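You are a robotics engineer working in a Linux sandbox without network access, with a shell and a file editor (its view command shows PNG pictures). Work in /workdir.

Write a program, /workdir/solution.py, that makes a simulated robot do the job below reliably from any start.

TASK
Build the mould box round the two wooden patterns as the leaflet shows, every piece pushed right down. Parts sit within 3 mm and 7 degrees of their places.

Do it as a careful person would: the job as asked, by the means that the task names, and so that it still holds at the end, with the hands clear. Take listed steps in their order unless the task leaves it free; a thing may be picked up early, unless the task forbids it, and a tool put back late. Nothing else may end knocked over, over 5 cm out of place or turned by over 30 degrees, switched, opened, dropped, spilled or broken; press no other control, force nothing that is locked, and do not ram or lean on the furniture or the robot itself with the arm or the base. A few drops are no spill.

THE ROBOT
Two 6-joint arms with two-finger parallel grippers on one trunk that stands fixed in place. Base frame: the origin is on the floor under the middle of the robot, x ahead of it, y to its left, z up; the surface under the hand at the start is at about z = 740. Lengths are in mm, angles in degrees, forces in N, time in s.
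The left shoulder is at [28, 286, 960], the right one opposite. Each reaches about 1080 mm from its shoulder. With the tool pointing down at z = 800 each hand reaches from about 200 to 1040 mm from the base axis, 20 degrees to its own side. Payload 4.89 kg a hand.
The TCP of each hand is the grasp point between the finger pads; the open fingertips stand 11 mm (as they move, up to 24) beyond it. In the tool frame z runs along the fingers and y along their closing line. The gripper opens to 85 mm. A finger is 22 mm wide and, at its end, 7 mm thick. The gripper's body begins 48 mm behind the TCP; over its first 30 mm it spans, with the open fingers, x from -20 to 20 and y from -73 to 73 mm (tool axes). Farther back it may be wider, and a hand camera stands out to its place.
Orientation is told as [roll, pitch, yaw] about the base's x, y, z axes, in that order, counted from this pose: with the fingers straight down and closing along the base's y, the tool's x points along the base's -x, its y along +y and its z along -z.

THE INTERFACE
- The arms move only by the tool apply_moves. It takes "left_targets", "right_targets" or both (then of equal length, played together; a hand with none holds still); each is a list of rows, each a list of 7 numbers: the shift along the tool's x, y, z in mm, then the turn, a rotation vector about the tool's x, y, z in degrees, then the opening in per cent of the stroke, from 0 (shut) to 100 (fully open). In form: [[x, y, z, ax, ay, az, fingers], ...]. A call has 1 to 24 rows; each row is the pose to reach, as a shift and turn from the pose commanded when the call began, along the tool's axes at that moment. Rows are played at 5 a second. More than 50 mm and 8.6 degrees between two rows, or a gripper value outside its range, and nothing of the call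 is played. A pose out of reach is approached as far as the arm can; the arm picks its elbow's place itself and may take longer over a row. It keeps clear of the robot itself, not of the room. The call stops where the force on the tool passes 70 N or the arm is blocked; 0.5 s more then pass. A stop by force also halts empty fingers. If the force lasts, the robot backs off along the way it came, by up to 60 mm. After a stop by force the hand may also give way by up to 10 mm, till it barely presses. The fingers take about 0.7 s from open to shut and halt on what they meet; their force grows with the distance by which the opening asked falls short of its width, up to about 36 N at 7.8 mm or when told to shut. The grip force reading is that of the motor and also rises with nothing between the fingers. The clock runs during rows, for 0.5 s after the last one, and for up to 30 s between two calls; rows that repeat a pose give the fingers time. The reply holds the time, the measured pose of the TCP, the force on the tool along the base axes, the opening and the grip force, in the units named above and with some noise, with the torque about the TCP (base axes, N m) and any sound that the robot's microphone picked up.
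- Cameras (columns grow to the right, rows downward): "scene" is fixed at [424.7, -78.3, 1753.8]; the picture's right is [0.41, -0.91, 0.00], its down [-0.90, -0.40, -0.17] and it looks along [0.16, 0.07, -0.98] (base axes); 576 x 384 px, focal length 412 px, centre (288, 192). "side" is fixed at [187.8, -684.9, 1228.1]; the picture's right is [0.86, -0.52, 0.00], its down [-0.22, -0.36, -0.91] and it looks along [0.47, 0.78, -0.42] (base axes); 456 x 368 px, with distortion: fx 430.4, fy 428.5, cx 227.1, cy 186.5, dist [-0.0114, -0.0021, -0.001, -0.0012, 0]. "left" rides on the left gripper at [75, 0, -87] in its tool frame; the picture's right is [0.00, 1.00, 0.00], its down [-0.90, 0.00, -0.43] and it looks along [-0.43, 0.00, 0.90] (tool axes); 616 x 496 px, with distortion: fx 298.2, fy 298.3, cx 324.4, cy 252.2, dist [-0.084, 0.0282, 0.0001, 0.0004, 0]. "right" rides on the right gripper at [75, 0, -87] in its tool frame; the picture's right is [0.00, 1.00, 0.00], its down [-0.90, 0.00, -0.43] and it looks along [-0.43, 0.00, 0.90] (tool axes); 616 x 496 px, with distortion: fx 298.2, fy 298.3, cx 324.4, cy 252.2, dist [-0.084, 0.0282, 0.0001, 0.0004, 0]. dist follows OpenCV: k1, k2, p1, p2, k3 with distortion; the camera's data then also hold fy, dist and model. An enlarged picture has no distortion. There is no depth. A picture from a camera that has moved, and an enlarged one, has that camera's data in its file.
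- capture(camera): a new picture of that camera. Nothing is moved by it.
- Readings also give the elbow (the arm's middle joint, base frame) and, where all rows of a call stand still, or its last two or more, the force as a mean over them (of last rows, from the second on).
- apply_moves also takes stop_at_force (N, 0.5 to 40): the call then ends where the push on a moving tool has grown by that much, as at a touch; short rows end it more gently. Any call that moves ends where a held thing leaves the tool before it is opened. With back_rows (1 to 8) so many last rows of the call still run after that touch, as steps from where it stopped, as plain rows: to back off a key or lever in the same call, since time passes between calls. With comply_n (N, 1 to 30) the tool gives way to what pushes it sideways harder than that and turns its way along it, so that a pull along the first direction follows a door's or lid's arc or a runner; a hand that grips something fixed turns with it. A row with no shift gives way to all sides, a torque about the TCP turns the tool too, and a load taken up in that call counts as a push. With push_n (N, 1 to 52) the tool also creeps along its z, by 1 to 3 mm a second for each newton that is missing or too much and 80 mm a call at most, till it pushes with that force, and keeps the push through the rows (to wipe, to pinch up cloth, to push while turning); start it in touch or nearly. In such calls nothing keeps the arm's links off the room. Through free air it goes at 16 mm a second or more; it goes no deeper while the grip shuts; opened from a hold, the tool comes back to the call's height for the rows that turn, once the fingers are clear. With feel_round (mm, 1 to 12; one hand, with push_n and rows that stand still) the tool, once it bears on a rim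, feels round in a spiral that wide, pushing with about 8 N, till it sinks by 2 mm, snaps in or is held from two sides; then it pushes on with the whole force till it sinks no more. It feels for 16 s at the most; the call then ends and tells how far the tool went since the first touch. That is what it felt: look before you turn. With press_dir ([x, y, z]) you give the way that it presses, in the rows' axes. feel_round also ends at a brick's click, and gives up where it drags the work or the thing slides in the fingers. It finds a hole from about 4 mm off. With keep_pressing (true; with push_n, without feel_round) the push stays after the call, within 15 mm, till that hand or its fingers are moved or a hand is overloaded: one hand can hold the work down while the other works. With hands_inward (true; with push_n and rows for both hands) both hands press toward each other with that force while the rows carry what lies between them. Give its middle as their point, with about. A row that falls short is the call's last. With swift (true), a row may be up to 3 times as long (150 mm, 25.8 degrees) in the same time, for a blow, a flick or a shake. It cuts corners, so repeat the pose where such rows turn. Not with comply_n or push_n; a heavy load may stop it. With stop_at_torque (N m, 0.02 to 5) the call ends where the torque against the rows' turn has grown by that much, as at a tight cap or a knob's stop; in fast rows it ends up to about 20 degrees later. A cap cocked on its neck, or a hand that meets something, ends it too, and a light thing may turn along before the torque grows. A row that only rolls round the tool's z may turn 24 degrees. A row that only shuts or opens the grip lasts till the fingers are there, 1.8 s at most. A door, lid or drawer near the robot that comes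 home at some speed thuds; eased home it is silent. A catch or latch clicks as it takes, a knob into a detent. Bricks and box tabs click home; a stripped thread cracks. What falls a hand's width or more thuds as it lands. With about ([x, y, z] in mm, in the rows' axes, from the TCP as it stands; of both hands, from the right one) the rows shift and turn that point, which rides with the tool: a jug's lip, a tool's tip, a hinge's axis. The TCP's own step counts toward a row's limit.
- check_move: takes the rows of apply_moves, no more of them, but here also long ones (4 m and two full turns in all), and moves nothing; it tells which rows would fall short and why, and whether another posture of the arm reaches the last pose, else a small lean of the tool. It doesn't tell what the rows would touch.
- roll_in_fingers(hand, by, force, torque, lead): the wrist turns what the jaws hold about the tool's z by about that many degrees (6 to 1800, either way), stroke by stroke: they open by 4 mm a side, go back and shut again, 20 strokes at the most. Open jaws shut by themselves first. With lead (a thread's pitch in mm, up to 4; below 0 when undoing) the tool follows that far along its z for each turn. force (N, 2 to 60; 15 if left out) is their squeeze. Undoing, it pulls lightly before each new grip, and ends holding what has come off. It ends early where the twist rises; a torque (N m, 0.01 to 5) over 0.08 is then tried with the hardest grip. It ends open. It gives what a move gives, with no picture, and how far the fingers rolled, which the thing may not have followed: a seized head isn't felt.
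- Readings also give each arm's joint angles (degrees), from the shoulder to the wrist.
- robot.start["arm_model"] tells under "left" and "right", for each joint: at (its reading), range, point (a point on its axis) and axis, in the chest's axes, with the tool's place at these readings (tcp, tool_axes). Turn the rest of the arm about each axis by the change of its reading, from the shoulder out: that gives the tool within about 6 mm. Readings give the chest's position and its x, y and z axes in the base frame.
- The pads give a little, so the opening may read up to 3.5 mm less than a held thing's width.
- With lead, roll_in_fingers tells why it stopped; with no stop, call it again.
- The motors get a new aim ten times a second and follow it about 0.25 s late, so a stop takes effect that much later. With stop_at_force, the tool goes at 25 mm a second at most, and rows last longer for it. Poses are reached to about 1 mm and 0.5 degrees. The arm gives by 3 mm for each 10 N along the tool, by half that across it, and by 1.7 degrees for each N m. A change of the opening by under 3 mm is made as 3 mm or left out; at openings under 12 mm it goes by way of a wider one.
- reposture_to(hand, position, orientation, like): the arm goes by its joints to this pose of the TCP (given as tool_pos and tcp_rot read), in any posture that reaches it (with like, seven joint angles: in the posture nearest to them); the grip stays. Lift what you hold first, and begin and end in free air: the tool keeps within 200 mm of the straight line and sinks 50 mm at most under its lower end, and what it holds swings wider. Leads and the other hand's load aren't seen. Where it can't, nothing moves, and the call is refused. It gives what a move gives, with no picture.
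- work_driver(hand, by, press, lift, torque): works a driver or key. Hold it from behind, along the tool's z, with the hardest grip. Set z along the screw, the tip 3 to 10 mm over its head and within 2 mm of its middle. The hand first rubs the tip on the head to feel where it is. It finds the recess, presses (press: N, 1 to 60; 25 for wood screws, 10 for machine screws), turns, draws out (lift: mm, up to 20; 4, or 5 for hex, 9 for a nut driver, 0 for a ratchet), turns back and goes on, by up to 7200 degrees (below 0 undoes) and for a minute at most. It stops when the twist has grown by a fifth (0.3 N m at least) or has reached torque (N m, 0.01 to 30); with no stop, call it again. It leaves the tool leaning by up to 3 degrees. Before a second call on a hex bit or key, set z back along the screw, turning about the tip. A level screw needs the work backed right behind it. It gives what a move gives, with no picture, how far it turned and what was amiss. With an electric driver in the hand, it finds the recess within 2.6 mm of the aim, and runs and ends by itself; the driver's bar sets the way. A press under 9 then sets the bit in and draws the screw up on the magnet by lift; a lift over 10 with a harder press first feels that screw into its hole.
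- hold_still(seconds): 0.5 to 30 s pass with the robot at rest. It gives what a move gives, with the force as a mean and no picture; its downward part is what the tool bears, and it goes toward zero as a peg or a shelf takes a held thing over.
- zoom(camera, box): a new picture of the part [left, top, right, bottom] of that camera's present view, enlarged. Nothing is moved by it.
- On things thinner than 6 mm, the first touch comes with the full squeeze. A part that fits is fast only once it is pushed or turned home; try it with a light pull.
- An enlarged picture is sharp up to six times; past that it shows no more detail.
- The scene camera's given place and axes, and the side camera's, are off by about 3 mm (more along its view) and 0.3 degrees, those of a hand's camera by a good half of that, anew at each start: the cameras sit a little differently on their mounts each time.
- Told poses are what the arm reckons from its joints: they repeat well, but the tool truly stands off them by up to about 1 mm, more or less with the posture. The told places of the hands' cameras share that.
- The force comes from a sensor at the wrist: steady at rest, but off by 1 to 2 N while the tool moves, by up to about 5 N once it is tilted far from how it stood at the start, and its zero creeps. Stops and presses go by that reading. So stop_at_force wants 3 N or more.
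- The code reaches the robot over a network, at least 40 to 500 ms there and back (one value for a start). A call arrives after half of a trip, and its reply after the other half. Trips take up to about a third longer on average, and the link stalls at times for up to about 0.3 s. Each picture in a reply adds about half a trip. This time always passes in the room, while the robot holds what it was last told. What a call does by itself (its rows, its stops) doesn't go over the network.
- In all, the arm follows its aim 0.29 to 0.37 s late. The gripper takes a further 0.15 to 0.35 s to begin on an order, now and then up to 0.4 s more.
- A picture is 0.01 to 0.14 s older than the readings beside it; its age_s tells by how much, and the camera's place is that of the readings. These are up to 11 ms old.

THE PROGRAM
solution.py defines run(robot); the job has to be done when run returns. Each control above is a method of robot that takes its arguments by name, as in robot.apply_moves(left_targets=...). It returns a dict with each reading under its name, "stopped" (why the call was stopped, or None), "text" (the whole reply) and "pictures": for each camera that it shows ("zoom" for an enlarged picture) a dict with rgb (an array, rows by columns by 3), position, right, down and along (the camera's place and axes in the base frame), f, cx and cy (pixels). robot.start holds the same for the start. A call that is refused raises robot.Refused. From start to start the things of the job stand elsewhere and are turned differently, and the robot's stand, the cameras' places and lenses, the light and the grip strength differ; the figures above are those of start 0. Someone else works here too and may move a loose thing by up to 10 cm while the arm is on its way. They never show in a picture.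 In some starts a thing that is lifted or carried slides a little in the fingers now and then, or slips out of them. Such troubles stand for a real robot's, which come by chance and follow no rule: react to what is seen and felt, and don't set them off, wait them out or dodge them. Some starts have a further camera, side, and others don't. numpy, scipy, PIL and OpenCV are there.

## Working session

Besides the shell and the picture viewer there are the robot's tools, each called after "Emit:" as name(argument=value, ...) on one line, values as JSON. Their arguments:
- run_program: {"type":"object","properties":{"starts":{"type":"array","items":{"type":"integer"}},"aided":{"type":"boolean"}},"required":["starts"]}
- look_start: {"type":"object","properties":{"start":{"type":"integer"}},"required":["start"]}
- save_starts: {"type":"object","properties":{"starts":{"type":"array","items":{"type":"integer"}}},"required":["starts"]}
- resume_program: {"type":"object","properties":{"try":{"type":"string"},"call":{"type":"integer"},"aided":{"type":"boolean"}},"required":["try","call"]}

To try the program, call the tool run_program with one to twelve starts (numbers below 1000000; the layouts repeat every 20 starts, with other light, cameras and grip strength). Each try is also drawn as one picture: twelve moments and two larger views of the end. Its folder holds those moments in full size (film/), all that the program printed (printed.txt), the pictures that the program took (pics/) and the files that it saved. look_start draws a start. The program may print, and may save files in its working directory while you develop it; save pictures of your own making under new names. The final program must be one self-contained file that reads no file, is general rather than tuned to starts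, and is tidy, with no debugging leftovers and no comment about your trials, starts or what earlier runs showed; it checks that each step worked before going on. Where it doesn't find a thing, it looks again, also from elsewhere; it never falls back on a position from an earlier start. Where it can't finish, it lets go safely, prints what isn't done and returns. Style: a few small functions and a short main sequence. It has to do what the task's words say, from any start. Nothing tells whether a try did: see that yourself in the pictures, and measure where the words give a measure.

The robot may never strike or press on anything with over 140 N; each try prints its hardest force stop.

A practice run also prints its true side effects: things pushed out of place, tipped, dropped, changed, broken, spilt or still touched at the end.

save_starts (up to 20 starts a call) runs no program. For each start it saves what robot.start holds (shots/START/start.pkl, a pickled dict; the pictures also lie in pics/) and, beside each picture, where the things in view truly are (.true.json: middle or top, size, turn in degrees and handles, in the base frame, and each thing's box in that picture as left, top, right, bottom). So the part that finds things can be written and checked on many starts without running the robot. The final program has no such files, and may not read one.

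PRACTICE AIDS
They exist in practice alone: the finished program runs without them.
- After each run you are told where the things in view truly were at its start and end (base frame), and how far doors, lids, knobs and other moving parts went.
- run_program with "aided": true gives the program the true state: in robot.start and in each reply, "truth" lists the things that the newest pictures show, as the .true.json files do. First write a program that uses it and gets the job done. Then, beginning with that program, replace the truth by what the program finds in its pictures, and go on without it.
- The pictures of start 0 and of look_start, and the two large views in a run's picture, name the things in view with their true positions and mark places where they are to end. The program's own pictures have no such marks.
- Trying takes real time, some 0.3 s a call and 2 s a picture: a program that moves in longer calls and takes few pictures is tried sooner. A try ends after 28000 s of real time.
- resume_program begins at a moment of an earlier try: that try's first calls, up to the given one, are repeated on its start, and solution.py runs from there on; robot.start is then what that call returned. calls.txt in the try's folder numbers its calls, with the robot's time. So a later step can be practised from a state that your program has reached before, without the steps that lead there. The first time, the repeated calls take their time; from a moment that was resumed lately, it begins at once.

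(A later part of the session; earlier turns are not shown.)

View /tmp/m0.png

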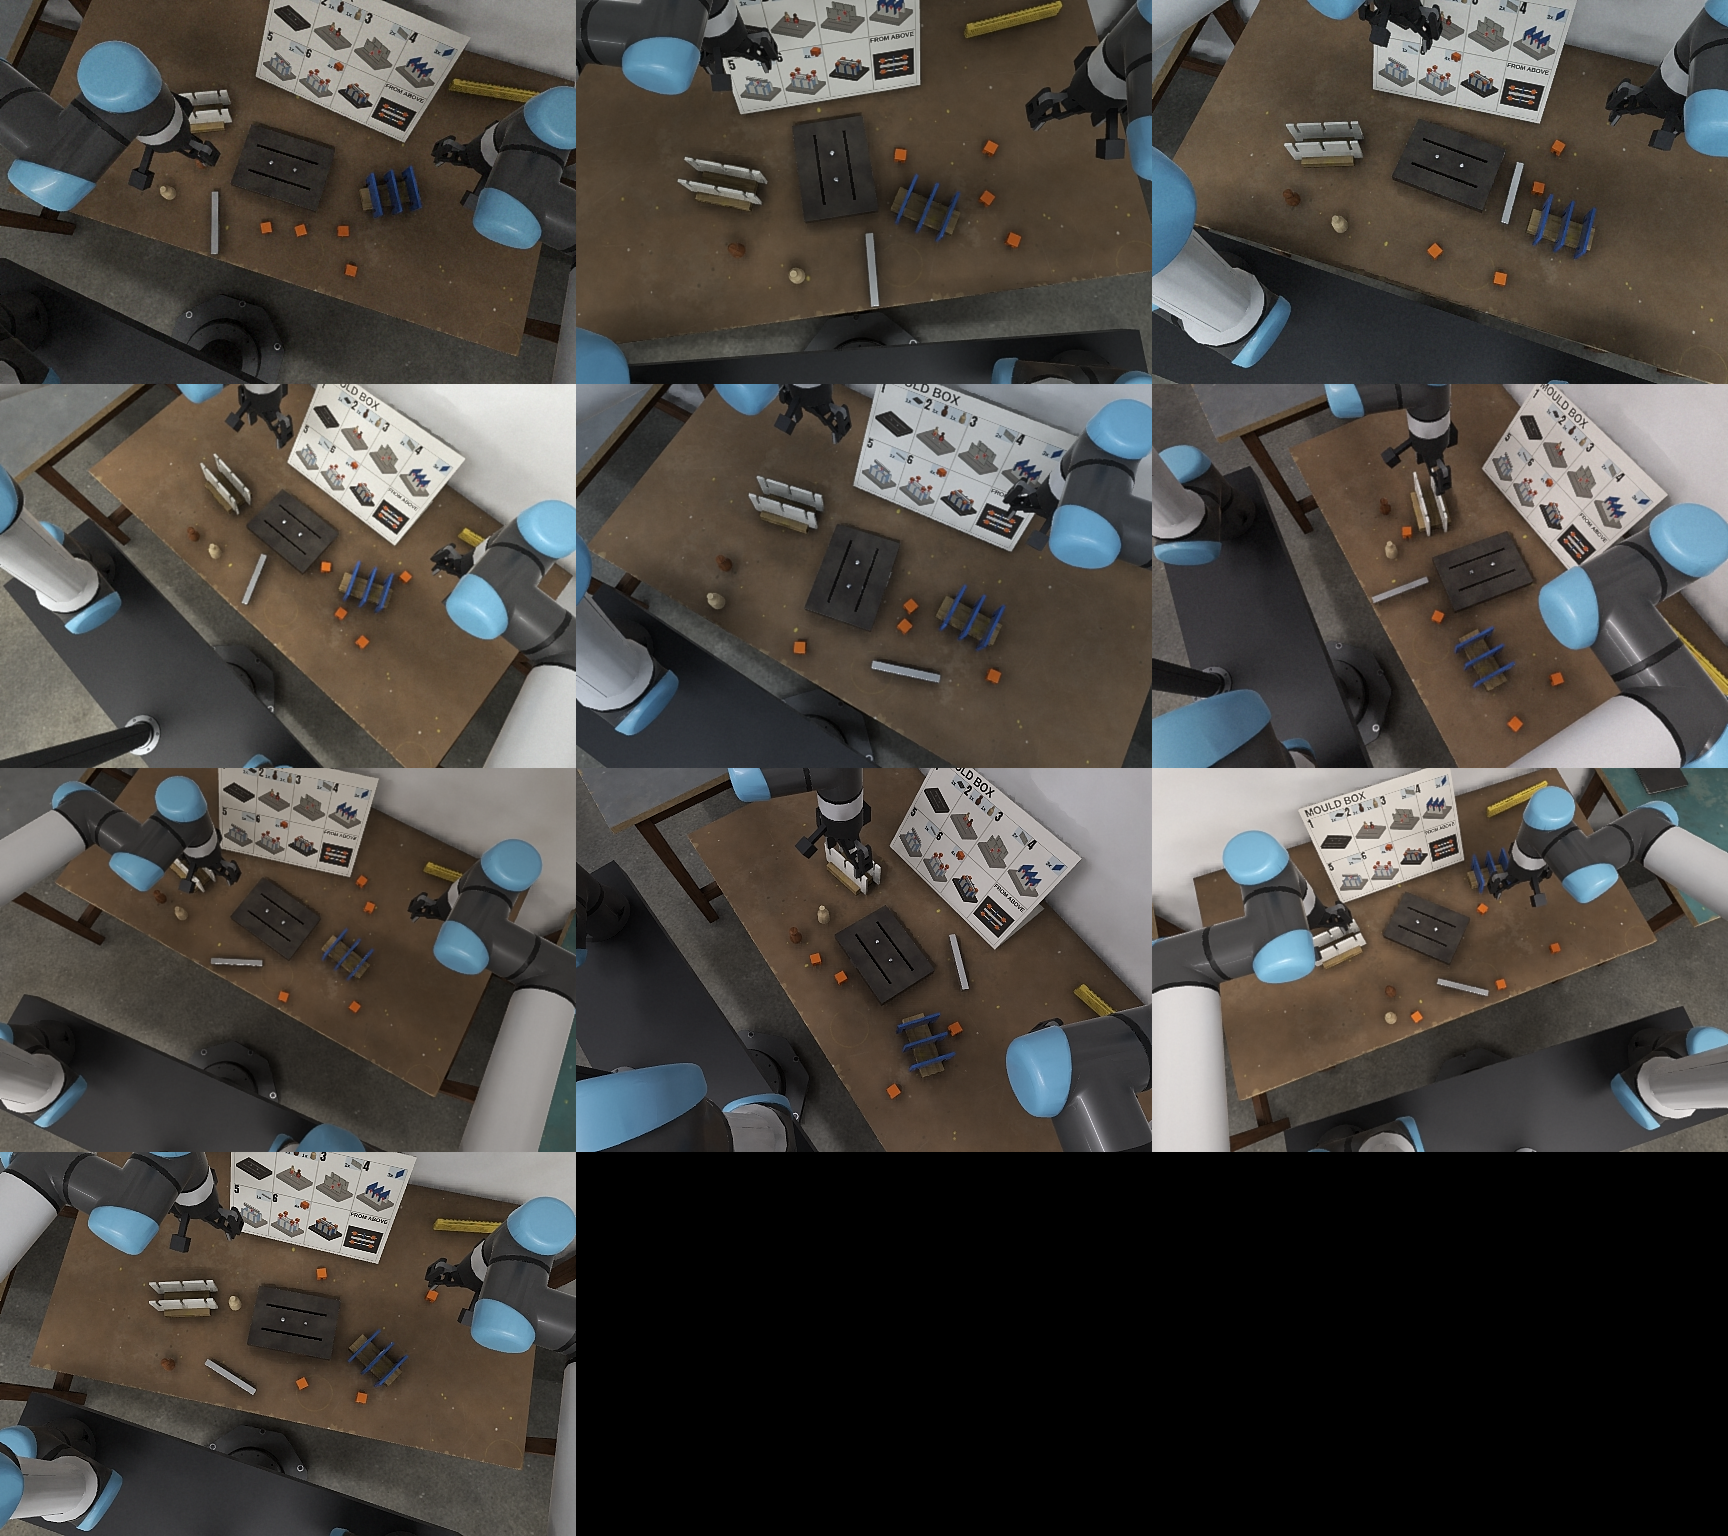

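View /tmp/m1.png

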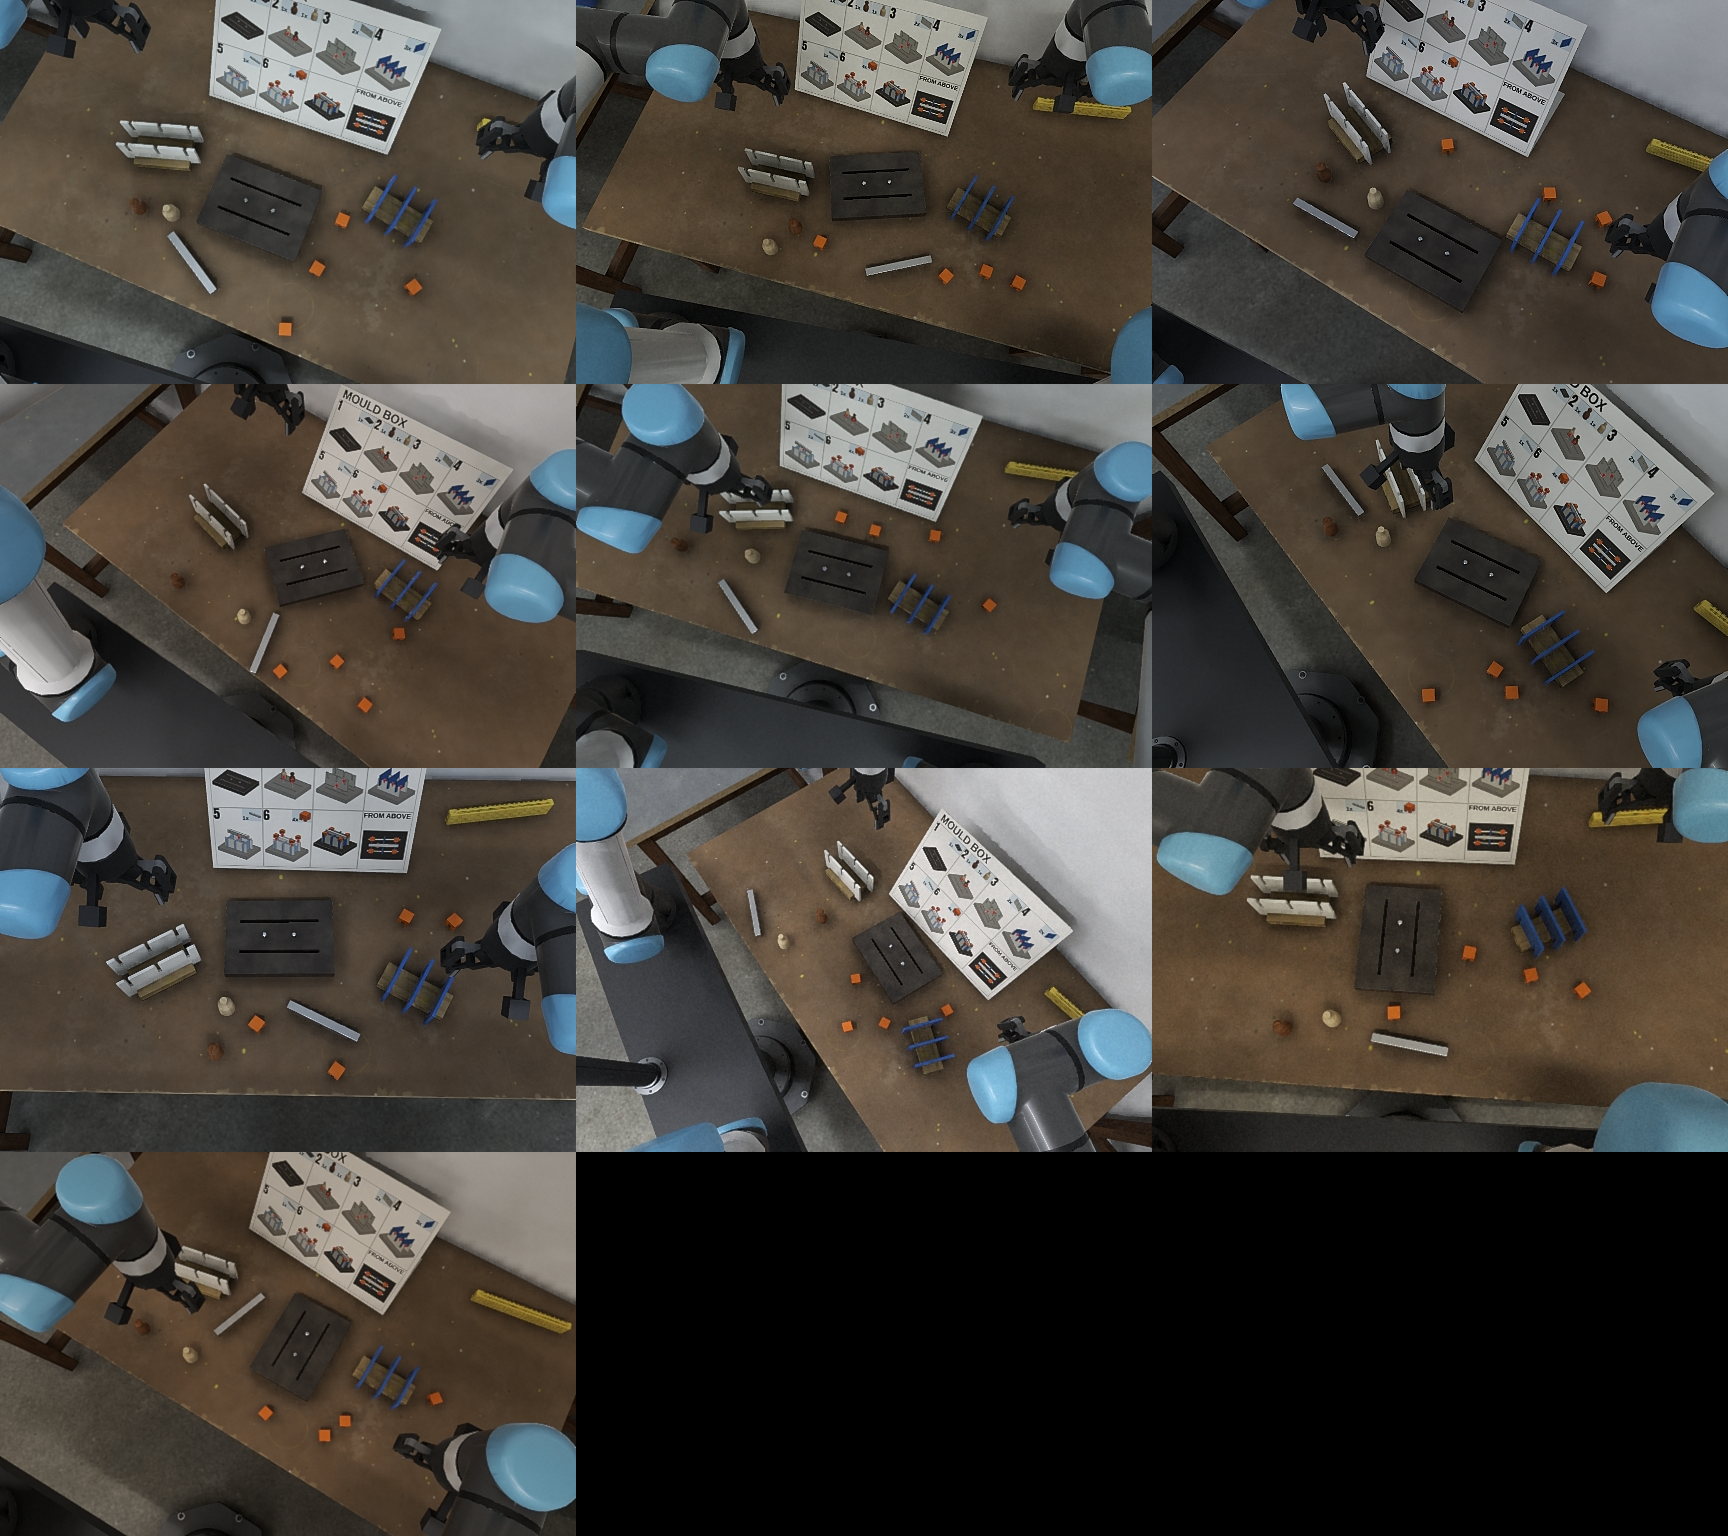

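```bash
cd /workdir; python3 - <<'E'
import json,pickle,numpy as np
from collections import defaultdict
D=defaultdict(list)
for i in range(20):
    d={}
    for c in ['scene','left','right','side']:
        for t in json.load(open(f'shots/{i}/pics/000_{c}.true.json'))['things']:
            d[(t['name'],tuple(t['centre']))]=t
    s=pickle.load(open(f'shots/{i}/start.pkl','rb'))
    for k,t in d.items(): D[t['name']].append(t['centre']+[t['yaw']]+t['size'])
    g=lambda n:[ (t['centre'][:2],t['yaw']) for t in d.values() if t['name']==n]
    print(i,len(d),'base',g('mould box base'),'leaf',g('leaflet'),'lw',g('long wall rack'),'cw',g('cross wall rack'), s['chest position'])
for k,v in D.items():
    v=np.array(v); print(k,v.min(0),v.max(0))
E
cat > solution.py <<'E'
import numpy as np, cv2
from scipy.spatial.transform import Rotation as Rot
R0=np.diag([-1.,1,-1])
def Rm(rpy): return Rot.from_euler('xyz',rpy,degrees=True).as_matrix()@R0
def run(robot):
    s=robot.start
    st={h:(np.array(s[h+'_tool_pos']),Rm(s[h+'_tcp_rot'])) for h in('left','right')}
    def go(h,p,R,g=100):
        p0,Ra=st[h]; p=np.array(p,float)
        d=Ra.T@(p-p0); rv=Rot.from_matrix(Ra.T@R).as_rotvec(degrees=True)
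        n=int(max(1,np.ceil(np.linalg.norm(d)/40),np.ceil(np.linalg.norm(rv)/8)))
        rows=[[*(d*k/n),*(rv*k/n),g] for k in range(1,n+1)]
        rows=[[float(x) for x in r] for r in rows]
        r=robot.apply_moves(**{h+'_targets':rows}); st[h]=(p,R)
        print(r['text'], list(r['pictures']), list(r.keys()))
        return r
    print(robot.start.get('truth'))
    go('left',[535,400,1060],R0)
    go('right',[600,-400,1060],R0)
    r=robot.capture(camera='scene'); print(r['text'])
    for b in ([250,0,370,80],[350,0,470,80],[250,50,370,130],[340,60,460,140]):
        r=robot.zoom(camera='scene',box=b); print(r['text'],r['pictures']['zoom']['rgb'].shape)
    go('right',[700,-20,1000],Rm([0,-20,0]))
    robot.capture(camera='right')
E
```

```text
0 16 base [([640.0, 27.0], -84.0)] leaf [([929.0, -18.0], -91.0)] lw [([682.0, 278.0], -60.0)] cw [([687.0, -240.0], -55.0)] [0.0, 0.2, 959.9]
1 16 base [([543.0, 18.0], 5.0)] leaf [([808.0, 28.0], -84.0)] lw [([521.0, 252.0], -105.0)] cw [([433.0, -171.0], -118.0)] [-0.0, 0.1, 959.8]
2 16 base [([485.0, 66.0], 87.0)] leaf [([738.0, 110.0], -85.0)] lw [([439.0, 349.0], -70.0)] cw [([411.0, -215.0], -91.0)] [0.1, -0.1, 960.0]
3 16 base [([554.0, 129.0], -87.0)] leaf [([820.0, 102.0], -87.0)] lw [([513.0, 362.0], -95.0)] cw [([571.0, -141.0], -67.0)] [0.1, -0.1, 960.1]
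4 16 base [([482.0, 98.0], 13.0)] leaf [([808.0, 32.0], -83.0)] lw [([546.0, 324.0], -77.0)] cw [([532.0, -180.0], -87.0)] [-0.1, -0.0, 959.8]
5 16 base [([605.0, -9.0], -5.0)] leaf [([891.0, 88.0], -83.0)] lw [([568.0, 224.0], -102.0)] cw [([493.0, -214.0], -89.0)] [0.1, 0.1, 960.0]
6 16 base [([646.0, 7.0], -104.0)] leaf [([924.0, 71.0], -81.0)] lw [([695.0, 309.0], -112.0)] cw [([617.0, -230.0], -108.0)] [-0.0, -0.1, 960.1]
7 16 base [([568.0, -99.0], -96.0)] leaf [([897.0, -57.0], -90.0)] lw [([662.0, 149.0], -85.0)] cw [([492.0, -335.0], -112.0)] [0.1, -0.1, 959.8]
8 16 base [([601.0, 57.0], 50.0)] leaf [([876.0, 92.0], -85.0)] lw [([619.0, 331.0], -79.0)] cw [([718.0, -187.0], -91.0)] [0.0, -0.1, 959.9]
9 16 base [([538.0, -7.0], -83.0)] leaf [([850.0, 43.0], -86.0)] lw [([512.0, 284.0], -70.0)] cw [([508.0, -237.0], -117.0)] [0.2, -0.1, 959.9]
10 16 base [([525.0, 17.0], -95.0)] leaf [] lw [([593.0, 255.0], -78.0)] cw [([594.0, -264.0], -106.0)] [-0.0, -0.1, 960.0]
11 16 base [([508.0, 57.0], -76.0)] leaf [] lw [([488.0, 290.0], -93.0)] cw [([485.0, -190.0], -113.0)] [0.1, 0.1, 960.1]
12 16 base [([486.0, 8.0], 85.0)] leaf [([878.0, 117.0], -95.0)] lw [([660.0, 272.0], -117.0)] cw [([595.0, -182.0], -95.0)] [-0.1, 0.1, 960.0]
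13 16 base [([554.0, 52.0], 138.0)] leaf [([824.0, -14.0], -91.0)] lw [([529.0, 328.0], -104.0)] cw [([612.0, -174.0], -98.0)] [-0.1, -0.1, 960.0]
14 16 base [([481.0, -3.0], 89.0)] leaf [] lw [([591.0, 217.0], -76.0)] cw [([447.0, -212.0], -110.0)] [-0.2, 0.1, 959.9]
15 16 base [([608.0, -16.0], -61.0)] leaf [] lw [([592.0, 253.0], -103.0)] cw [([632.0, -237.0], -92.0)] [-0.0, 0.1, 959.9]
16 15 base [([735.0, 62.0], 95.0)] leaf [] lw [([655.0, 297.0], -56.0)] cw [([647.0, -214.0], -115.0)] [0.1, -0.1, 960.0]
17 16 base [([607.0, -22.0], 92.0)] leaf [([824.0, -29.0], -80.0)] lw [([616.0, 268.0], -80.0)] cw [([548.0, -268.0], -105.0)] [-0.1, 0.0, 960.0]
18 16 base [([516.0, -11.0], 179.0)] leaf [([793.0, -36.0], -90.0)] lw [([584.0, 204.0], -91.0)] cw [([556.0, -314.0], -65.0)] [0.1, -0.2, 960.0]
19 15 base [([720.0, 21.0], 179.0)] leaf [] lw [([769.0, 325.0], -82.0)] cw [([740.0, -191.0], -93.0)] [-0.0, 0.0, 960.0]
mould box base [ 481.  -99.  758. -104.  220.  160.   36.] [735. 129. 758. 179. 220. 160.  36.]
bottle pattern [ 265.   84.  770. -179.   32.   31.   60.] [583. 333. 770. 139.  32.  31.  60.]
skittle pattern [ 293.   78.  770. -160.   33.   33.   60.] [575. 385. 770. 113.  33.  33.  60.]
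long wall [ 416.  146.  785. -117.  160.    6.   78.] [793. 365. 785. -56. 160.   6.  78.]
cross wall [ 411. -377.  781.  -28.  100.    6.   70.] [742. -99. 781.  35. 100.   6.  70.]
hold-down bar [ 302. -235.  751. -180.  150.   16.   22.] [719. 310. 751. 176. 150.  16.  22.]
corner lock [ 267. -384.  751. -166.   24.   24.   22.] [859. 185. 751. 179.  24.  24.  22.]
cross wall rack [ 411. -335.  751. -118.  140.   52.   22.] [ 740. -141.  751.  -55.  140.   52.   22.]
long wall rack [ 439.  149.  751. -117.  120.   90.   22.] [769. 362. 751. -56. 120.  90.  22.]
leaflet [738. -57. 873. -95. 420. 193. 265.] [929. 117. 873. -80. 420. 193. 265.]
folding rule [ 813. -507.  757.  -88.  235.   17.   34.] [ 969. -425.  757.  -78.  235.   17.   34.]
```

Emit:
run_program(starts=[0], aided=true)

```text
start 0: the program ran to its end; ended at 8 s after 9 calls; force stops 0; side effects: none; picture: runs/002_start0/film.png
truly, at the start (base frame, mm): mould box base middle [640.0, 27.0, 758.0], turned -84.0 degrees; bottle pattern middle [468.0, 259.0, 770.0], turned -3.0 degrees; skittle pattern middle [570.0, 216.0, 770.0], turned -24.0 degrees; long wall middle [661.0, 267.0, 785.0], turned -60.0 degrees; long wall middle [703.0, 290.0, 785.0], turned -60.0 degrees; cross wall middle [660.0, -202.0, 781.0], turned 35.0 degrees; cross wall middle [687.0, -240.0, 781.0], turned 35.0 degrees; cross wall middle [713.0, -278.0, 781.0], turned 35.0 degrees; hold-down bar middle [449.0, 121.0, 751.0], turned 25.0 degrees; corner lock middle [516.0, -76.0, 751.0], turned 41.0 degrees; corner lock middle [557.0, -171.0, 751.0], turned 24.0 degrees; corner lock middle [488.0, 3.0, 751.0], turned -56.0 degrees; corner lock middle [478.0, -223.0, 751.0], turned -82.0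 degrees; cross wall rack middle [687.0, -240.0, 751.0], turned -55.0 degrees; long wall rack middle [682.0, 278.0, 751.0], turned -60.0 degrees; leaflet middle [929.0, -18.0, 873.0], turned -91.0 degrees
truly, at the end (base frame, mm): mould box base middle [640.0, 27.0, 758.0], turned -84.0 degrees; bottle pattern middle [468.0, 259.0, 770.0], turned -3.0 degrees; skittle pattern middle [570.0, 216.0, 770.0], turned -24.0 degrees; long wall middle [661.0, 267.0, 785.0], turned -60.0 degrees; long wall middle [703.0, 290.0, 785.0], turned -60.0 degrees; cross wall middle [660.0, -202.0, 781.0], turned 35.0 degrees; cross wall middle [687.0, -240.0, 781.0], turned 35.0 degrees; cross wall middle [713.0, -278.0, 781.0], turned 35.0 degrees; hold-down bar middle [449.0, 121.0, 751.0], turned 25.0 degrees; corner lock middle [516.0, -76.0, 751.0], turned 41.0 degrees; corner lock middle [557.0, -171.0, 751.0], turned 24.0 degrees; corner lock middle [488.0, 3.0, 751.0], turned -56.0 degrees; corner lock middle [478.0, -223.0, 751.0], turned -82.0 degrees; leaflet middle [929.0, -18.0, 873.0], turned -91.0 degrees; cross wall rack middle [687.0, -240.0, 751.0], turned -55.0 degrees; long wall rack middle [682.0, 278.0, 751.0], turned -60.0 degrees
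_finger_gap: 85.2
left_gripper_force: 0.0
left_joint angles: [-14.0, -3.7, 0.0, 105.9, 102.2, 90.0, -13.9]
left_elbow: [35.0, 407.0, 1384.0]
right_tool_pos: [599.7, -400.1, 1060.0]
right_tcp_rot: [0.1, -0.1, 0.0]
right_wrist_force: [0.0, 0.1, -0.1]
right_ft_torque: [-0.02, -0.01, -0.01]
right_finger_gap: 85.2
right_gripper_force: 0.0
right_joint angles: [-12.3, 5.3, 0.0, 96.7, 102.1, 89.9, -12.3]
right_elbow: [100.0, -422.0, 1383.0]
right joints allow a turn about the tool's z of: [180.0, -160.0]
chest position: [0.0, 0.2, 959.9]
chest axes: [[1.0, -0.0001, -0.0001], [0.0001, 1.0, 0.0], [0.0001, 0.0, 1.0]] [] ['stopped', 'text', 'time_s', 'left_tool_pos', 'left_tcp_rot', 'left_wrist_force', 'left_ft_torque', 'left_finger_gap', 'left_gripper_force', 'left_joint angles', 'left_elbow', 'right_tool_pos', 'right_tcp_rot', 'right_wrist_force', 'right_ft_torque', 'right_finger_gap', 'right_gripper_force', 'right_joint angles', 'right_elbow', "right joints allow a turn about the tool's z of", 'chest position', 'chest axes', 'truth', 'pictures']
taken
4.80 times; it has an f, cx and cy of its own (384, 576, 3)
4.80 times; it has an f, cx and cy of its own (384, 576, 3)
4.80 times; it has an f, cx and cy of its own (384, 576, 3)
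4.80 times; it has an f, cx and cy of its own (384, 576, 3)
time_s: 7.5
left_tool_pos: [534.4, 399.5, 1059.7]
left_tcp_rot: [0.0, 0.0, 0.0]
left_wrist_force: [-0.5, 0.0, 0.1]
left_ft_torque: [-0.02, -0.05, 0.01]
left_finger_gap: 85.2
left_gripper_force: 0.0
left_joint angles: [-13.9, -3.7, 0.0, 105.9, 102.2, 90.0, -13.9]
left_elbow: [35.0, 407.0, 1384.0]
right_tool_pos: [700.2, -19.3, 1000.1]
right_tcp_rot: [-0.1, -19.8, 0.0]
right_wrist_force: [0.6, 0.4, -0.2]
right_ft_torque: [-0.06, 0.14, -0.05]
right_finger_gap: 85.2
right_gripper_force: 0.0
right_joint angles: [24.4, 29.6, 0.0, 80.2, 128.0, 98.1, 23.1]
right_elbow: [248.1, -327.2, 1329.2]
right joints allow a turn about the tool's z of: [150.0, -190.0]
chest position: [0.0, 0.2, 959.9]
chest axes: [[1.0, 0.0001, 0.0], [-0.0001, 1.0, 0.0], [0.0, 0.0, 1.0]] [] ['stopped', 'text', 'time_s', 'left_tool_pos', 'left_tcp_rot', 'left_wrist_force', 'left_ft_torque', 'left_finger_gap', 'left_gripper_force', 'left_joint angles', 'left_elbow', 'right_tool_pos', 'right_tcp_rot', 'right_wrist_force', 'right_ft_torque', 'right_finger_gap', 'right_gripper_force', 'right_joint angles', 'right_elbow', "right joints allow a turn about the tool's z of", 'chest position', 'chest axes', 'truth', 'pictures']
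```

```bash
cd /workdir; ls -R runs; head -c 3000 runs/002_start0/printed.txt; cat runs/002_start0/calls.txt; python3 - <<'E'
import cv2,glob,numpy as np
f=sorted(glob.glob('runs/002_start0/pics/*zoom*.png'));print(f)
m=[cv2.imread(x) for x in f]
cv2.imwrite('/tmp/z.png',np.vstack([np.hstack(m[:2]),np.hstack(m[2:4])]))
E
```

```text
runs:
002_start0

runs/002_start0:
calls.txt
film
film.png
pics
printed.txt
solution.py

runs/002_start0/film:
00_0s.png
01_0s.png
02_0s.png
03_4s.png
04_4s.png
05_4s.png
06_4s.png
07_4s.png
08_4s.png
09_8s.png
10_8s.png
11_8s.png

runs/002_start0/pics:
000_left.json
000_left.png
000_right.json
000_right.png
000_scene.json
000_scene.png
000_side.json
000_side.png
003_scene.json
003_scene.png
004_zoom.json
004_zoom.png
005_zoom.json
005_zoom.png
006_zoom.json
006_zoom.png
007_zoom.json
007_zoom.png
009_right.json
009_right.png
[{'name': 'mould box base', 'centre': [640.0, 27.0, 758.0], 'size': [220.0, 160.0, 36.0], 'yaw': -84.0, 'tilt': 0, 'foot_top_z': [740.0, 776.0]}, {'name': 'bottle pattern', 'centre': [468.0, 259.0, 770.0], 'size': [32.0, 31.0, 60.0], 'yaw': -3.0, 'tilt': 0, 'foot_top_z': [740.0, 800.0]}, {'name': 'skittle pattern', 'centre': [570.0, 216.0, 770.0], 'size': [33.0, 33.0, 60.0], 'yaw': -24.0, 'tilt': 0, 'foot_top_z': [740.0, 800.0]}, {'name': 'long wall', 'centre': [661.0, 267.0, 785.0], 'size': [160.0, 6.0, 78.0], 'yaw': -60.0, 'tilt': 0, 'foot_top_z': [746.0, 824.0]}, {'name': 'long wall', 'centre': [703.0, 290.0, 785.0], 'size': [160.0, 6.0, 78.0], 'yaw': -60.0, 'tilt': 0, 'foot_top_z': [746.0, 824.0]}, {'name': 'cross wall', 'centre': [660.0, -202.0, 781.0], 'size': [100.0, 6.0, 70.0], 'yaw': 35.0, 'tilt': 0, 'foot_top_z': [746.0, 816.0]}, {'name': 'cross wall', 'centre': [687.0, -240.0, 781.0], 'size': [100.0, 6.0, 70.0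], 'yaw': 35.0, 'tilt': 0, 'foot_top_z': [746.0, 816.0]}, {'name': 'cross wall', 'centre': [713.0, -278.0, 781.0], 'size': [100.0, 6.0, 70.0], 'yaw': 35.0, 'tilt': 0, 'foot_top_z': [746.0, 816.0]}, {'name': 'hold-down bar', 'centre': [449.0, 121.0, 751.0], 'size': [150.0, 16.0, 22.0], 'yaw': 25.0, 'tilt': 0, 'foot_top_z': [740.0, 762.0]}, {'name': 'corner lock', 'centre': [516.0, -76.0, 751.0], 'size': [24.0, 24.0, 22.0], 'yaw': 41.0, 'tilt': 0, 'foot_top_z': [740.0, 762.0]}, {'name': 'corner lock', 'centre': [557.0, -171.0, 751.0], 'size': [24.0, 24.0, 22.0], 'yaw': 24.0, 'tilt': 0, 'foot_top_z': [740.0, 762.0]}, {'name': 'corner lock', 'centre': [488.0, 3.0, 751.0], 'size': [24.0, 24.0, 22.0], 'yaw': -56.0, 'tilt': 0, 'foot_top_z': [740.0, 762.0]}, {'name': 'corner lock', 'centre': [478.0, -223.0, 751.0], 'size': [24.0, 24.0, 22.0], 'yaw': -82.0, 'tilt': 0, 'foot_top_z': [740.0, 762.0]}, {'name': 'cross wall rack', 'centre': [687.0, -240.0, 751.0], 'size': [140.0, 52.0, 22.0], 'yaw': -55.0, 'tilt': 0, 'foot_top_z': [740.0, 762.0]}, {'name': 'long wall rack', 'centre': [682.0, 278.0, 751.0], 'size': [120.0, 90.0, 22.0], 'yaw': -60.0, 'tilt': 0, 'foot_top_z': [740.0, 762.0]}, {'name': 'leaflet', 'centre': [929.0, -18.0, 873.0], 'size': [420.0, 193.0, 265.0], 'yaw': -91.0, 'tilt': 0, 'foot_top_z': [740.0, 1005.0]}]
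time_s: 1.9
left_tool_pos: [534.1, 399.8, 1059.8]
left_tcp_rot: [-0.2, 0.0, 0.0]
left_wrist_force: [-0.5, -0.3, 0.1]
left_ft_torque: [0.01, -0.1, 0.0]
left_finger_gap: 85.2
left_gripper_force: 0.1
left_joint angles: [-14.1, -3.8, 0.0, 105.9, 102.1, 89.8, -14.1]
left_elbow: [34.0, 405.8, 1384.0]
right_tool_pos: [720.5, -306.9, 1005.3]
right_tcp_rot: [0.0, 0.0, 0.0]
right_wrist_force: [0.3, 0.2, -0.5]
right_ft_torque: [-0.03, 0.05, -0.01]
right_finger_gap: 85.2
right_gripper_force: 0.1
right_joint angles: [-1.8, 24.7, 0.0, 79.9, 104.6, 90.0, -1.8]
right_elbow: [238.1, -419.0, 1345.8]
left joints allow a turn about the tool's z of: [160.0, -180.0]
chest position: [0.0, 0.2, 959.9]
chest axes: [[1.0, 0.0001, 0.0], [-0.0001, 1 1.9 s apply_moves
2 3.7 s apply_moves
3 3.8 s capture
4 4.0 s zoom
5 4.2 s zoom
6 4.4 s zoom
7 4.6 s zoom
8 7.5 s apply_moves
9 7.6 s capture
['runs/002_start0/pics/004_zoom.png', 'runs/002_start0/pics/005_zoom.png', 'runs/002_start0/pics/006_zoom.png', 'runs/002_start0/pics/007_zoom.png']
```

View /tmp/z.png

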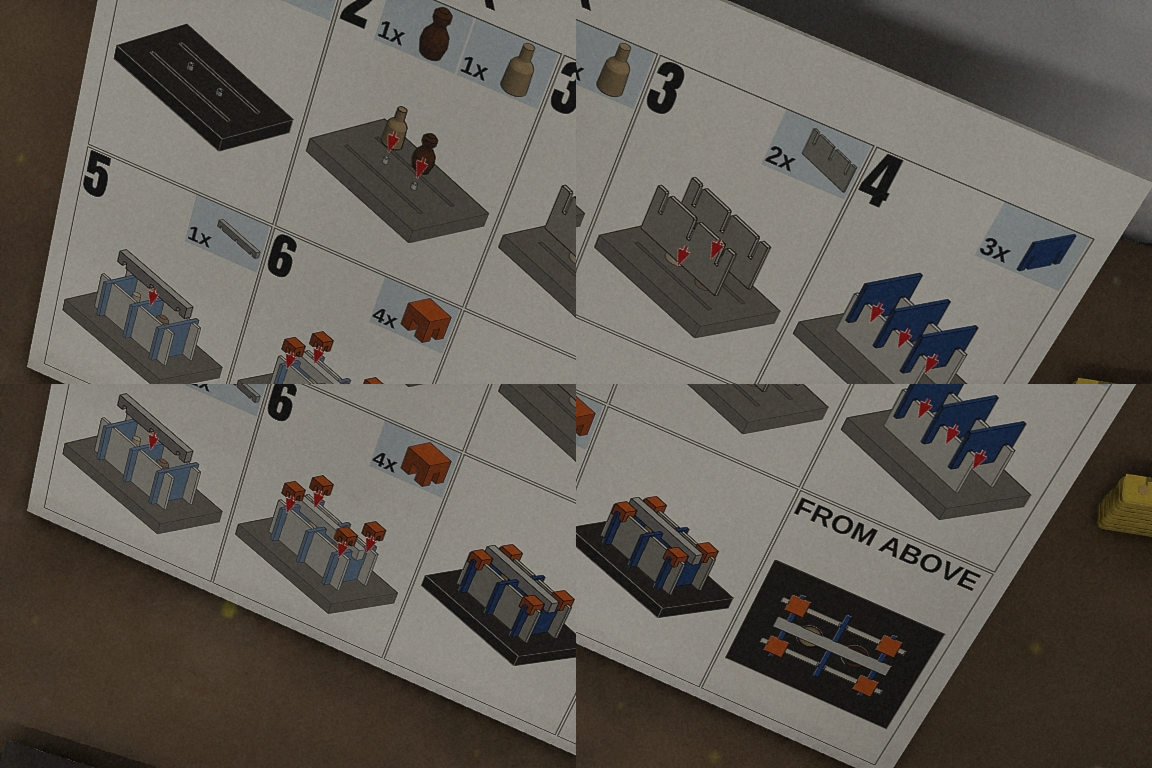

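```bash
cd /workdir; cat > solution.py <<'E'
import numpy as np, cv2
from scipy.spatial.transform import Rotation as Rot
R0=np.diag([-1.,1,-1])
def Rm(rpy): return Rot.from_euler('xyz',rpy,degrees=True).as_matrix()@R0
def run(robot):
    s=robot.start
    st={h:(np.array(s[h+'_tool_pos']),Rm(s[h+'_tcp_rot'])) for h in('left','right')}
    def go(h,p,R,g=100):
        p0,Ra=st[h]; p=np.array(p,float)
        d=Ra.T@(p-p0); rv=Rot.from_matrix(Ra.T@R).as_rotvec(degrees=True)
        n=int(max(1,np.ceil(np.linalg.norm(d)/40),np.ceil(np.linalg.norm(rv)/8)))
        rows=[[*(d*k/n),*(rv*k/n),g] for k in range(1,n+1)]
        rows=[[float(x) for x in r] for r in rows]
        r=robot.apply_moves(**{h+'_targets':rows}); st[h]=(p,R)
        print(r['stopped'],r[h+'_tool_pos'],r[h+'_tcp_rot'])
        return r
    def shot(cam,pts,w):
        c=robot.capture(camera=cam)['pictures'][cam]
        H,W=c['rgb'].shape[:2]
        for p in pts:
            d=np.array(p,float)-c['position']; z=d@c['along']
            u=c['cx']+c['f']*(d@c['right'])/z; v=c['cy']+c['f']*(d@c['down'])/z
            hw=max(W/12,w/2*c['f']/z); hh=hw*H/W
            u=np.clip(u,hw,W-hw); v=np.clip(v,hh,H-hh)
            r=robot.zoom(camera=cam,box=[float(u-hw),float(v-hh),float(u+hw),float(v+hh)])
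            print(cam,p,r['text'],{k:v for k,v in r['pictures']['zoom'].items() if k!='rgb'})
    go('left',[535,450,1060],R0)
    go('right',[600,-450,1060],R0)
    shot('side',[[640,27,758],[661,267,785],[660,-202,781],[449,121,751]],200)
    shot('side',[[468,259,770],[570,216,770],[478,-223,751],[516,-76,751]],60)
    go('left',[640,27,900],Rm([0,0,6]))
    shot('left',[[640,27,758]],260)
    shot('left',[[640,27,765]],100)
    go('left',[520,27,900],Rm([0,-10,6]))
    shot('left',[[640,27,765]],100)
    go('left',[650,0,950],Rm([0,-25,0]))
    shot('left',[[920,90,930],[920,-110,930],[860,90,800],[860,-110,800]],220)
    go('left',[535,450,1060],R0)
E
```

```text
(no output)
```

Emit:
run_program(starts=[0], aided=true)

```text
start 0: the program ran to its end; ended at 20 s after 27 calls; force stops 0; side effects: none; picture: runs/003_start0/film.png
truly, at the start (base frame, mm): mould box base middle [640.0, 27.0, 758.0], turned -84.0 degrees; bottle pattern middle [468.0, 259.0, 770.0], turned -3.0 degrees; skittle pattern middle [570.0, 216.0, 770.0], turned -24.0 degrees; long wall middle [661.0, 267.0, 785.0], turned -60.0 degrees; long wall middle [703.0, 290.0, 785.0], turned -60.0 degrees; cross wall middle [660.0, -202.0, 781.0], turned 35.0 degrees; cross wall middle [687.0, -240.0, 781.0], turned 35.0 degrees; cross wall middle [713.0, -278.0, 781.0], turned 35.0 degrees; hold-down bar middle [449.0, 121.0, 751.0], turned 25.0 degrees; corner lock middle [516.0, -76.0, 751.0], turned 41.0 degrees; corner lock middle [557.0, -171.0, 751.0], turned 24.0 degrees; corner lock middle [488.0, 3.0, 751.0], turned -56.0 degrees; corner lock middle [478.0, -223.0, 751.0], turned -82.0 degrees; cross wall rack middle [687.0, -240.0, 751.0], turned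 -55.0 degrees; long wall rack middle [682.0, 278.0, 751.0], turned -60.0 degrees; leaflet middle [929.0, -18.0, 873.0], turned -91.0 degrees
truly, at the end (base frame, mm): mould box base middle [640.0, 27.0, 758.0], turned -84.0 degrees; bottle pattern middle [468.0, 259.0, 770.0], turned -3.0 degrees; skittle pattern middle [570.0, 216.0, 770.0], turned -24.0 degrees; long wall middle [661.0, 267.0, 785.0], turned -60.0 degrees; long wall middle [703.0, 290.0, 785.0], turned -60.0 degrees; cross wall middle [660.0, -202.0, 781.0], turned 35.0 degrees; cross wall middle [687.0, -240.0, 781.0], turned 35.0 degrees; cross wall middle [713.0, -278.0, 781.0], turned 35.0 degrees; hold-down bar middle [449.0, 121.0, 751.0], turned 25.0 degrees; corner lock middle [516.0, -76.0, 751.0], turned 41.0 degrees; corner lock middle [557.0, -171.0, 751.0], turned 24.0 degrees; corner lock middle [488.0, 3.0, 751.0], turned -56.0 degrees; corner lock middle [478.0, -223.0, 751.0], turned -82.0 degrees; long wall rack middle [682.0, 278.0, 751.0], turned -60.0 degrees; cross wall rack middle [687.0, -240.0, 751.0], turned -55.0 degrees
array([ 0.8556, -0.5177,  0.    ]), 'down': array([-0.2191, -0.362 , -0.9061]), 'along': array([ 0.4691,  0.7752, -0.4231]), 'f': 2578.1, 'cx': 335.0, 'cy': -252.2, 'age_s': 0.049}
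None [640.4, 28.1, 900.8] [0.1, 0.1, 6.0]
left [640, 27, 758] 1.82 times; it has an f, cx and cy of its own {'position': array([566.1,  20.3, 987.8]), 'right': array([-0.1033,  0.9946,  0.0011]), 'down': array([0.9   , 0.0929, 0.426 ]), 'along': array([ 0.4236,  0.045 , -0.9047]), 'f': 542.6, 'cx': 311.3, 'cy': 324.3, 'age_s': 0.037}
left [640, 27, 765] 4.76 times; it has an f, cx and cy of its own {'position': array([566.1,  20.2, 987.8]), 'right': array([-0.1033,  0.9946,  0.0012]), 'down': array([0.9   , 0.0929, 0.426 ]), 'along': array([ 0.4237,  0.0451, -0.9047]), 'f': 1420.8, 'cx': 315.7, 'cy': 421.9, 'age_s': 0.022}
None [520.3, 26.9, 900.1] [0.0, -9.9, 6.0]
left [640, 27, 765] 5.92 times; it has an f, cx and cy of its own {'position': array([431.9,  17.5, 972.8]), 'right': array([-1.036e-01,  9.946e-01, -4.000e-04]), 'down': array([0.8122, 0.0849, 0.5773]), 'along': array([ 0.5742,  0.0595, -0.8166]), 'f': 1765.8, 'cx': 381.6, 'cy': -57.3, 'age_s': 0.042}
None [650.6, -0.0, 949.8] [0.0, -24.7, -0.1]
left [920, 90, 930] 2.87 times; it has an f, cx and cy of its own {'position': array([5.456e+02, 4.000e-01, 9.972e+02]), 'right': array([ 2.4e-03,  1.0e+00, -9.0e-04]), 'down': array([ 0.6402, -0.0009,  0.7682]), 'along': array([ 0.7682, -0.0025, -0.6402]), 'f': 855.0, 'cx': 58.9, 'cy': -242.3, 'age_s': 0.043}
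left [920, -110, 930] 2.86 times; it has an f, cx and cy of its own {'position': array([5.456e+02, 4.000e-01, 9.972e+02]), 'right': array([ 2.4e-03,  1.0e+00, -9.0e-04]), 'down': array([ 0.6402, -0.0008,  0.7682]), 'along': array([ 0.7682, -0.0025, -0.6402]), 'f': 852.8, 'cx': 608.9, 'cy': -242.2, 'age_s': 0.042}
left [860, 90, 800] 3.35 times; it has an f, cx and cy of its own {'position': array([5.456e+02, 4.000e-01, 9.972e+02]), 'right': array([ 2.4e-03,  1.0e+00, -9.0e-04]), 'down': array([ 0.6402, -0.0008,  0.7682]), 'along': array([ 0.7682, -0.0025, -0.6402]), 'f': 997.5, 'cx': 53.5, 'cy': 110.8, 'age_s': 0.051}
left [860, -110, 800] 3.33 times; it has an f, cx and cy of its own {'position': array([5.456e+02, 4.000e-01, 9.972e+02]), 'right': array([ 0.0024,  1.    , -0.001 ]), 'down': array([ 0.6403, -0.0008,  0.7682]), 'along': array([ 0.7682, -0.0025, -0.6403]), 'f': 991.6, 'cx': 614.7, 'cy': 110.4, 'age_s': 0.027}
None [534.7, 449.5, 1059.5] [-0.1, -0.1, -0.2]
```

```bash
cd /workdir; cat > mont.py <<'E'
import cv2,sys,numpy as np,glob
def mont(files,out,cols=3,w=None):
    m=[cv2.imread(x) if isinstance(x,str) else x for x in files]
    if w: m=[cv2.resize(a,(w,int(a.shape[0]*w/a.shape[1])),interpolation=cv2.INTER_AREA) for a in m]
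    H=max(a.shape[0] for a in m);W=max(a.shape[1] for a in m)
    rows=-(-len(m)//cols); o=np.zeros((rows*H,cols*W,3),np.uint8)
    for i,a in enumerate(m):
        o[i//cols*H:i//cols*H+a.shape[0],i%cols*W:i%cols*W+a.shape[1]]=a
        if isinstance(files[i],str): cv2.putText(o,files[i].split('/')[-1][:-4],(i%cols*W+4,i//cols*H+14),0,.45,(0,255,255),1)
    cv2.imwrite(out,o)
if __name__=='__main__':
    mont(sys.argv[4:],sys.argv[1],int(sys.argv[2]),int(sys.argv[3]) or None)
E
ls runs/003_start0/pics/*zoom.png; f=(runs/003_start0/pics/*zoom.png); python3 mont.py /tmp/a.png 4 0 ${f[@]:0:8}; python3 mont.py /tmp/b.png 3 0 ${f[@]:8:3}; python3 mont.py /tmp/c.png 2 0 ${f[@]:11:4}
```

```text
runs/003_start0/pics/004_zoom.png
runs/003_start0/pics/005_zoom.png
runs/003_start0/pics/006_zoom.png
runs/003_start0/pics/007_zoom.png
runs/003_start0/pics/010_zoom.png
runs/003_start0/pics/011_zoom.png
runs/003_start0/pics/012_zoom.png
runs/003_start0/pics/013_zoom.png
runs/003_start0/pics/017_zoom.png
runs/003_start0/pics/019_zoom.png
runs/003_start0/pics/022_zoom.png
runs/003_start0/pics/026_zoom.png
runs/003_start0/pics/027_zoom.png
runs/003_start0/pics/028_zoom.png
runs/003_start0/pics/029_zoom.png
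```

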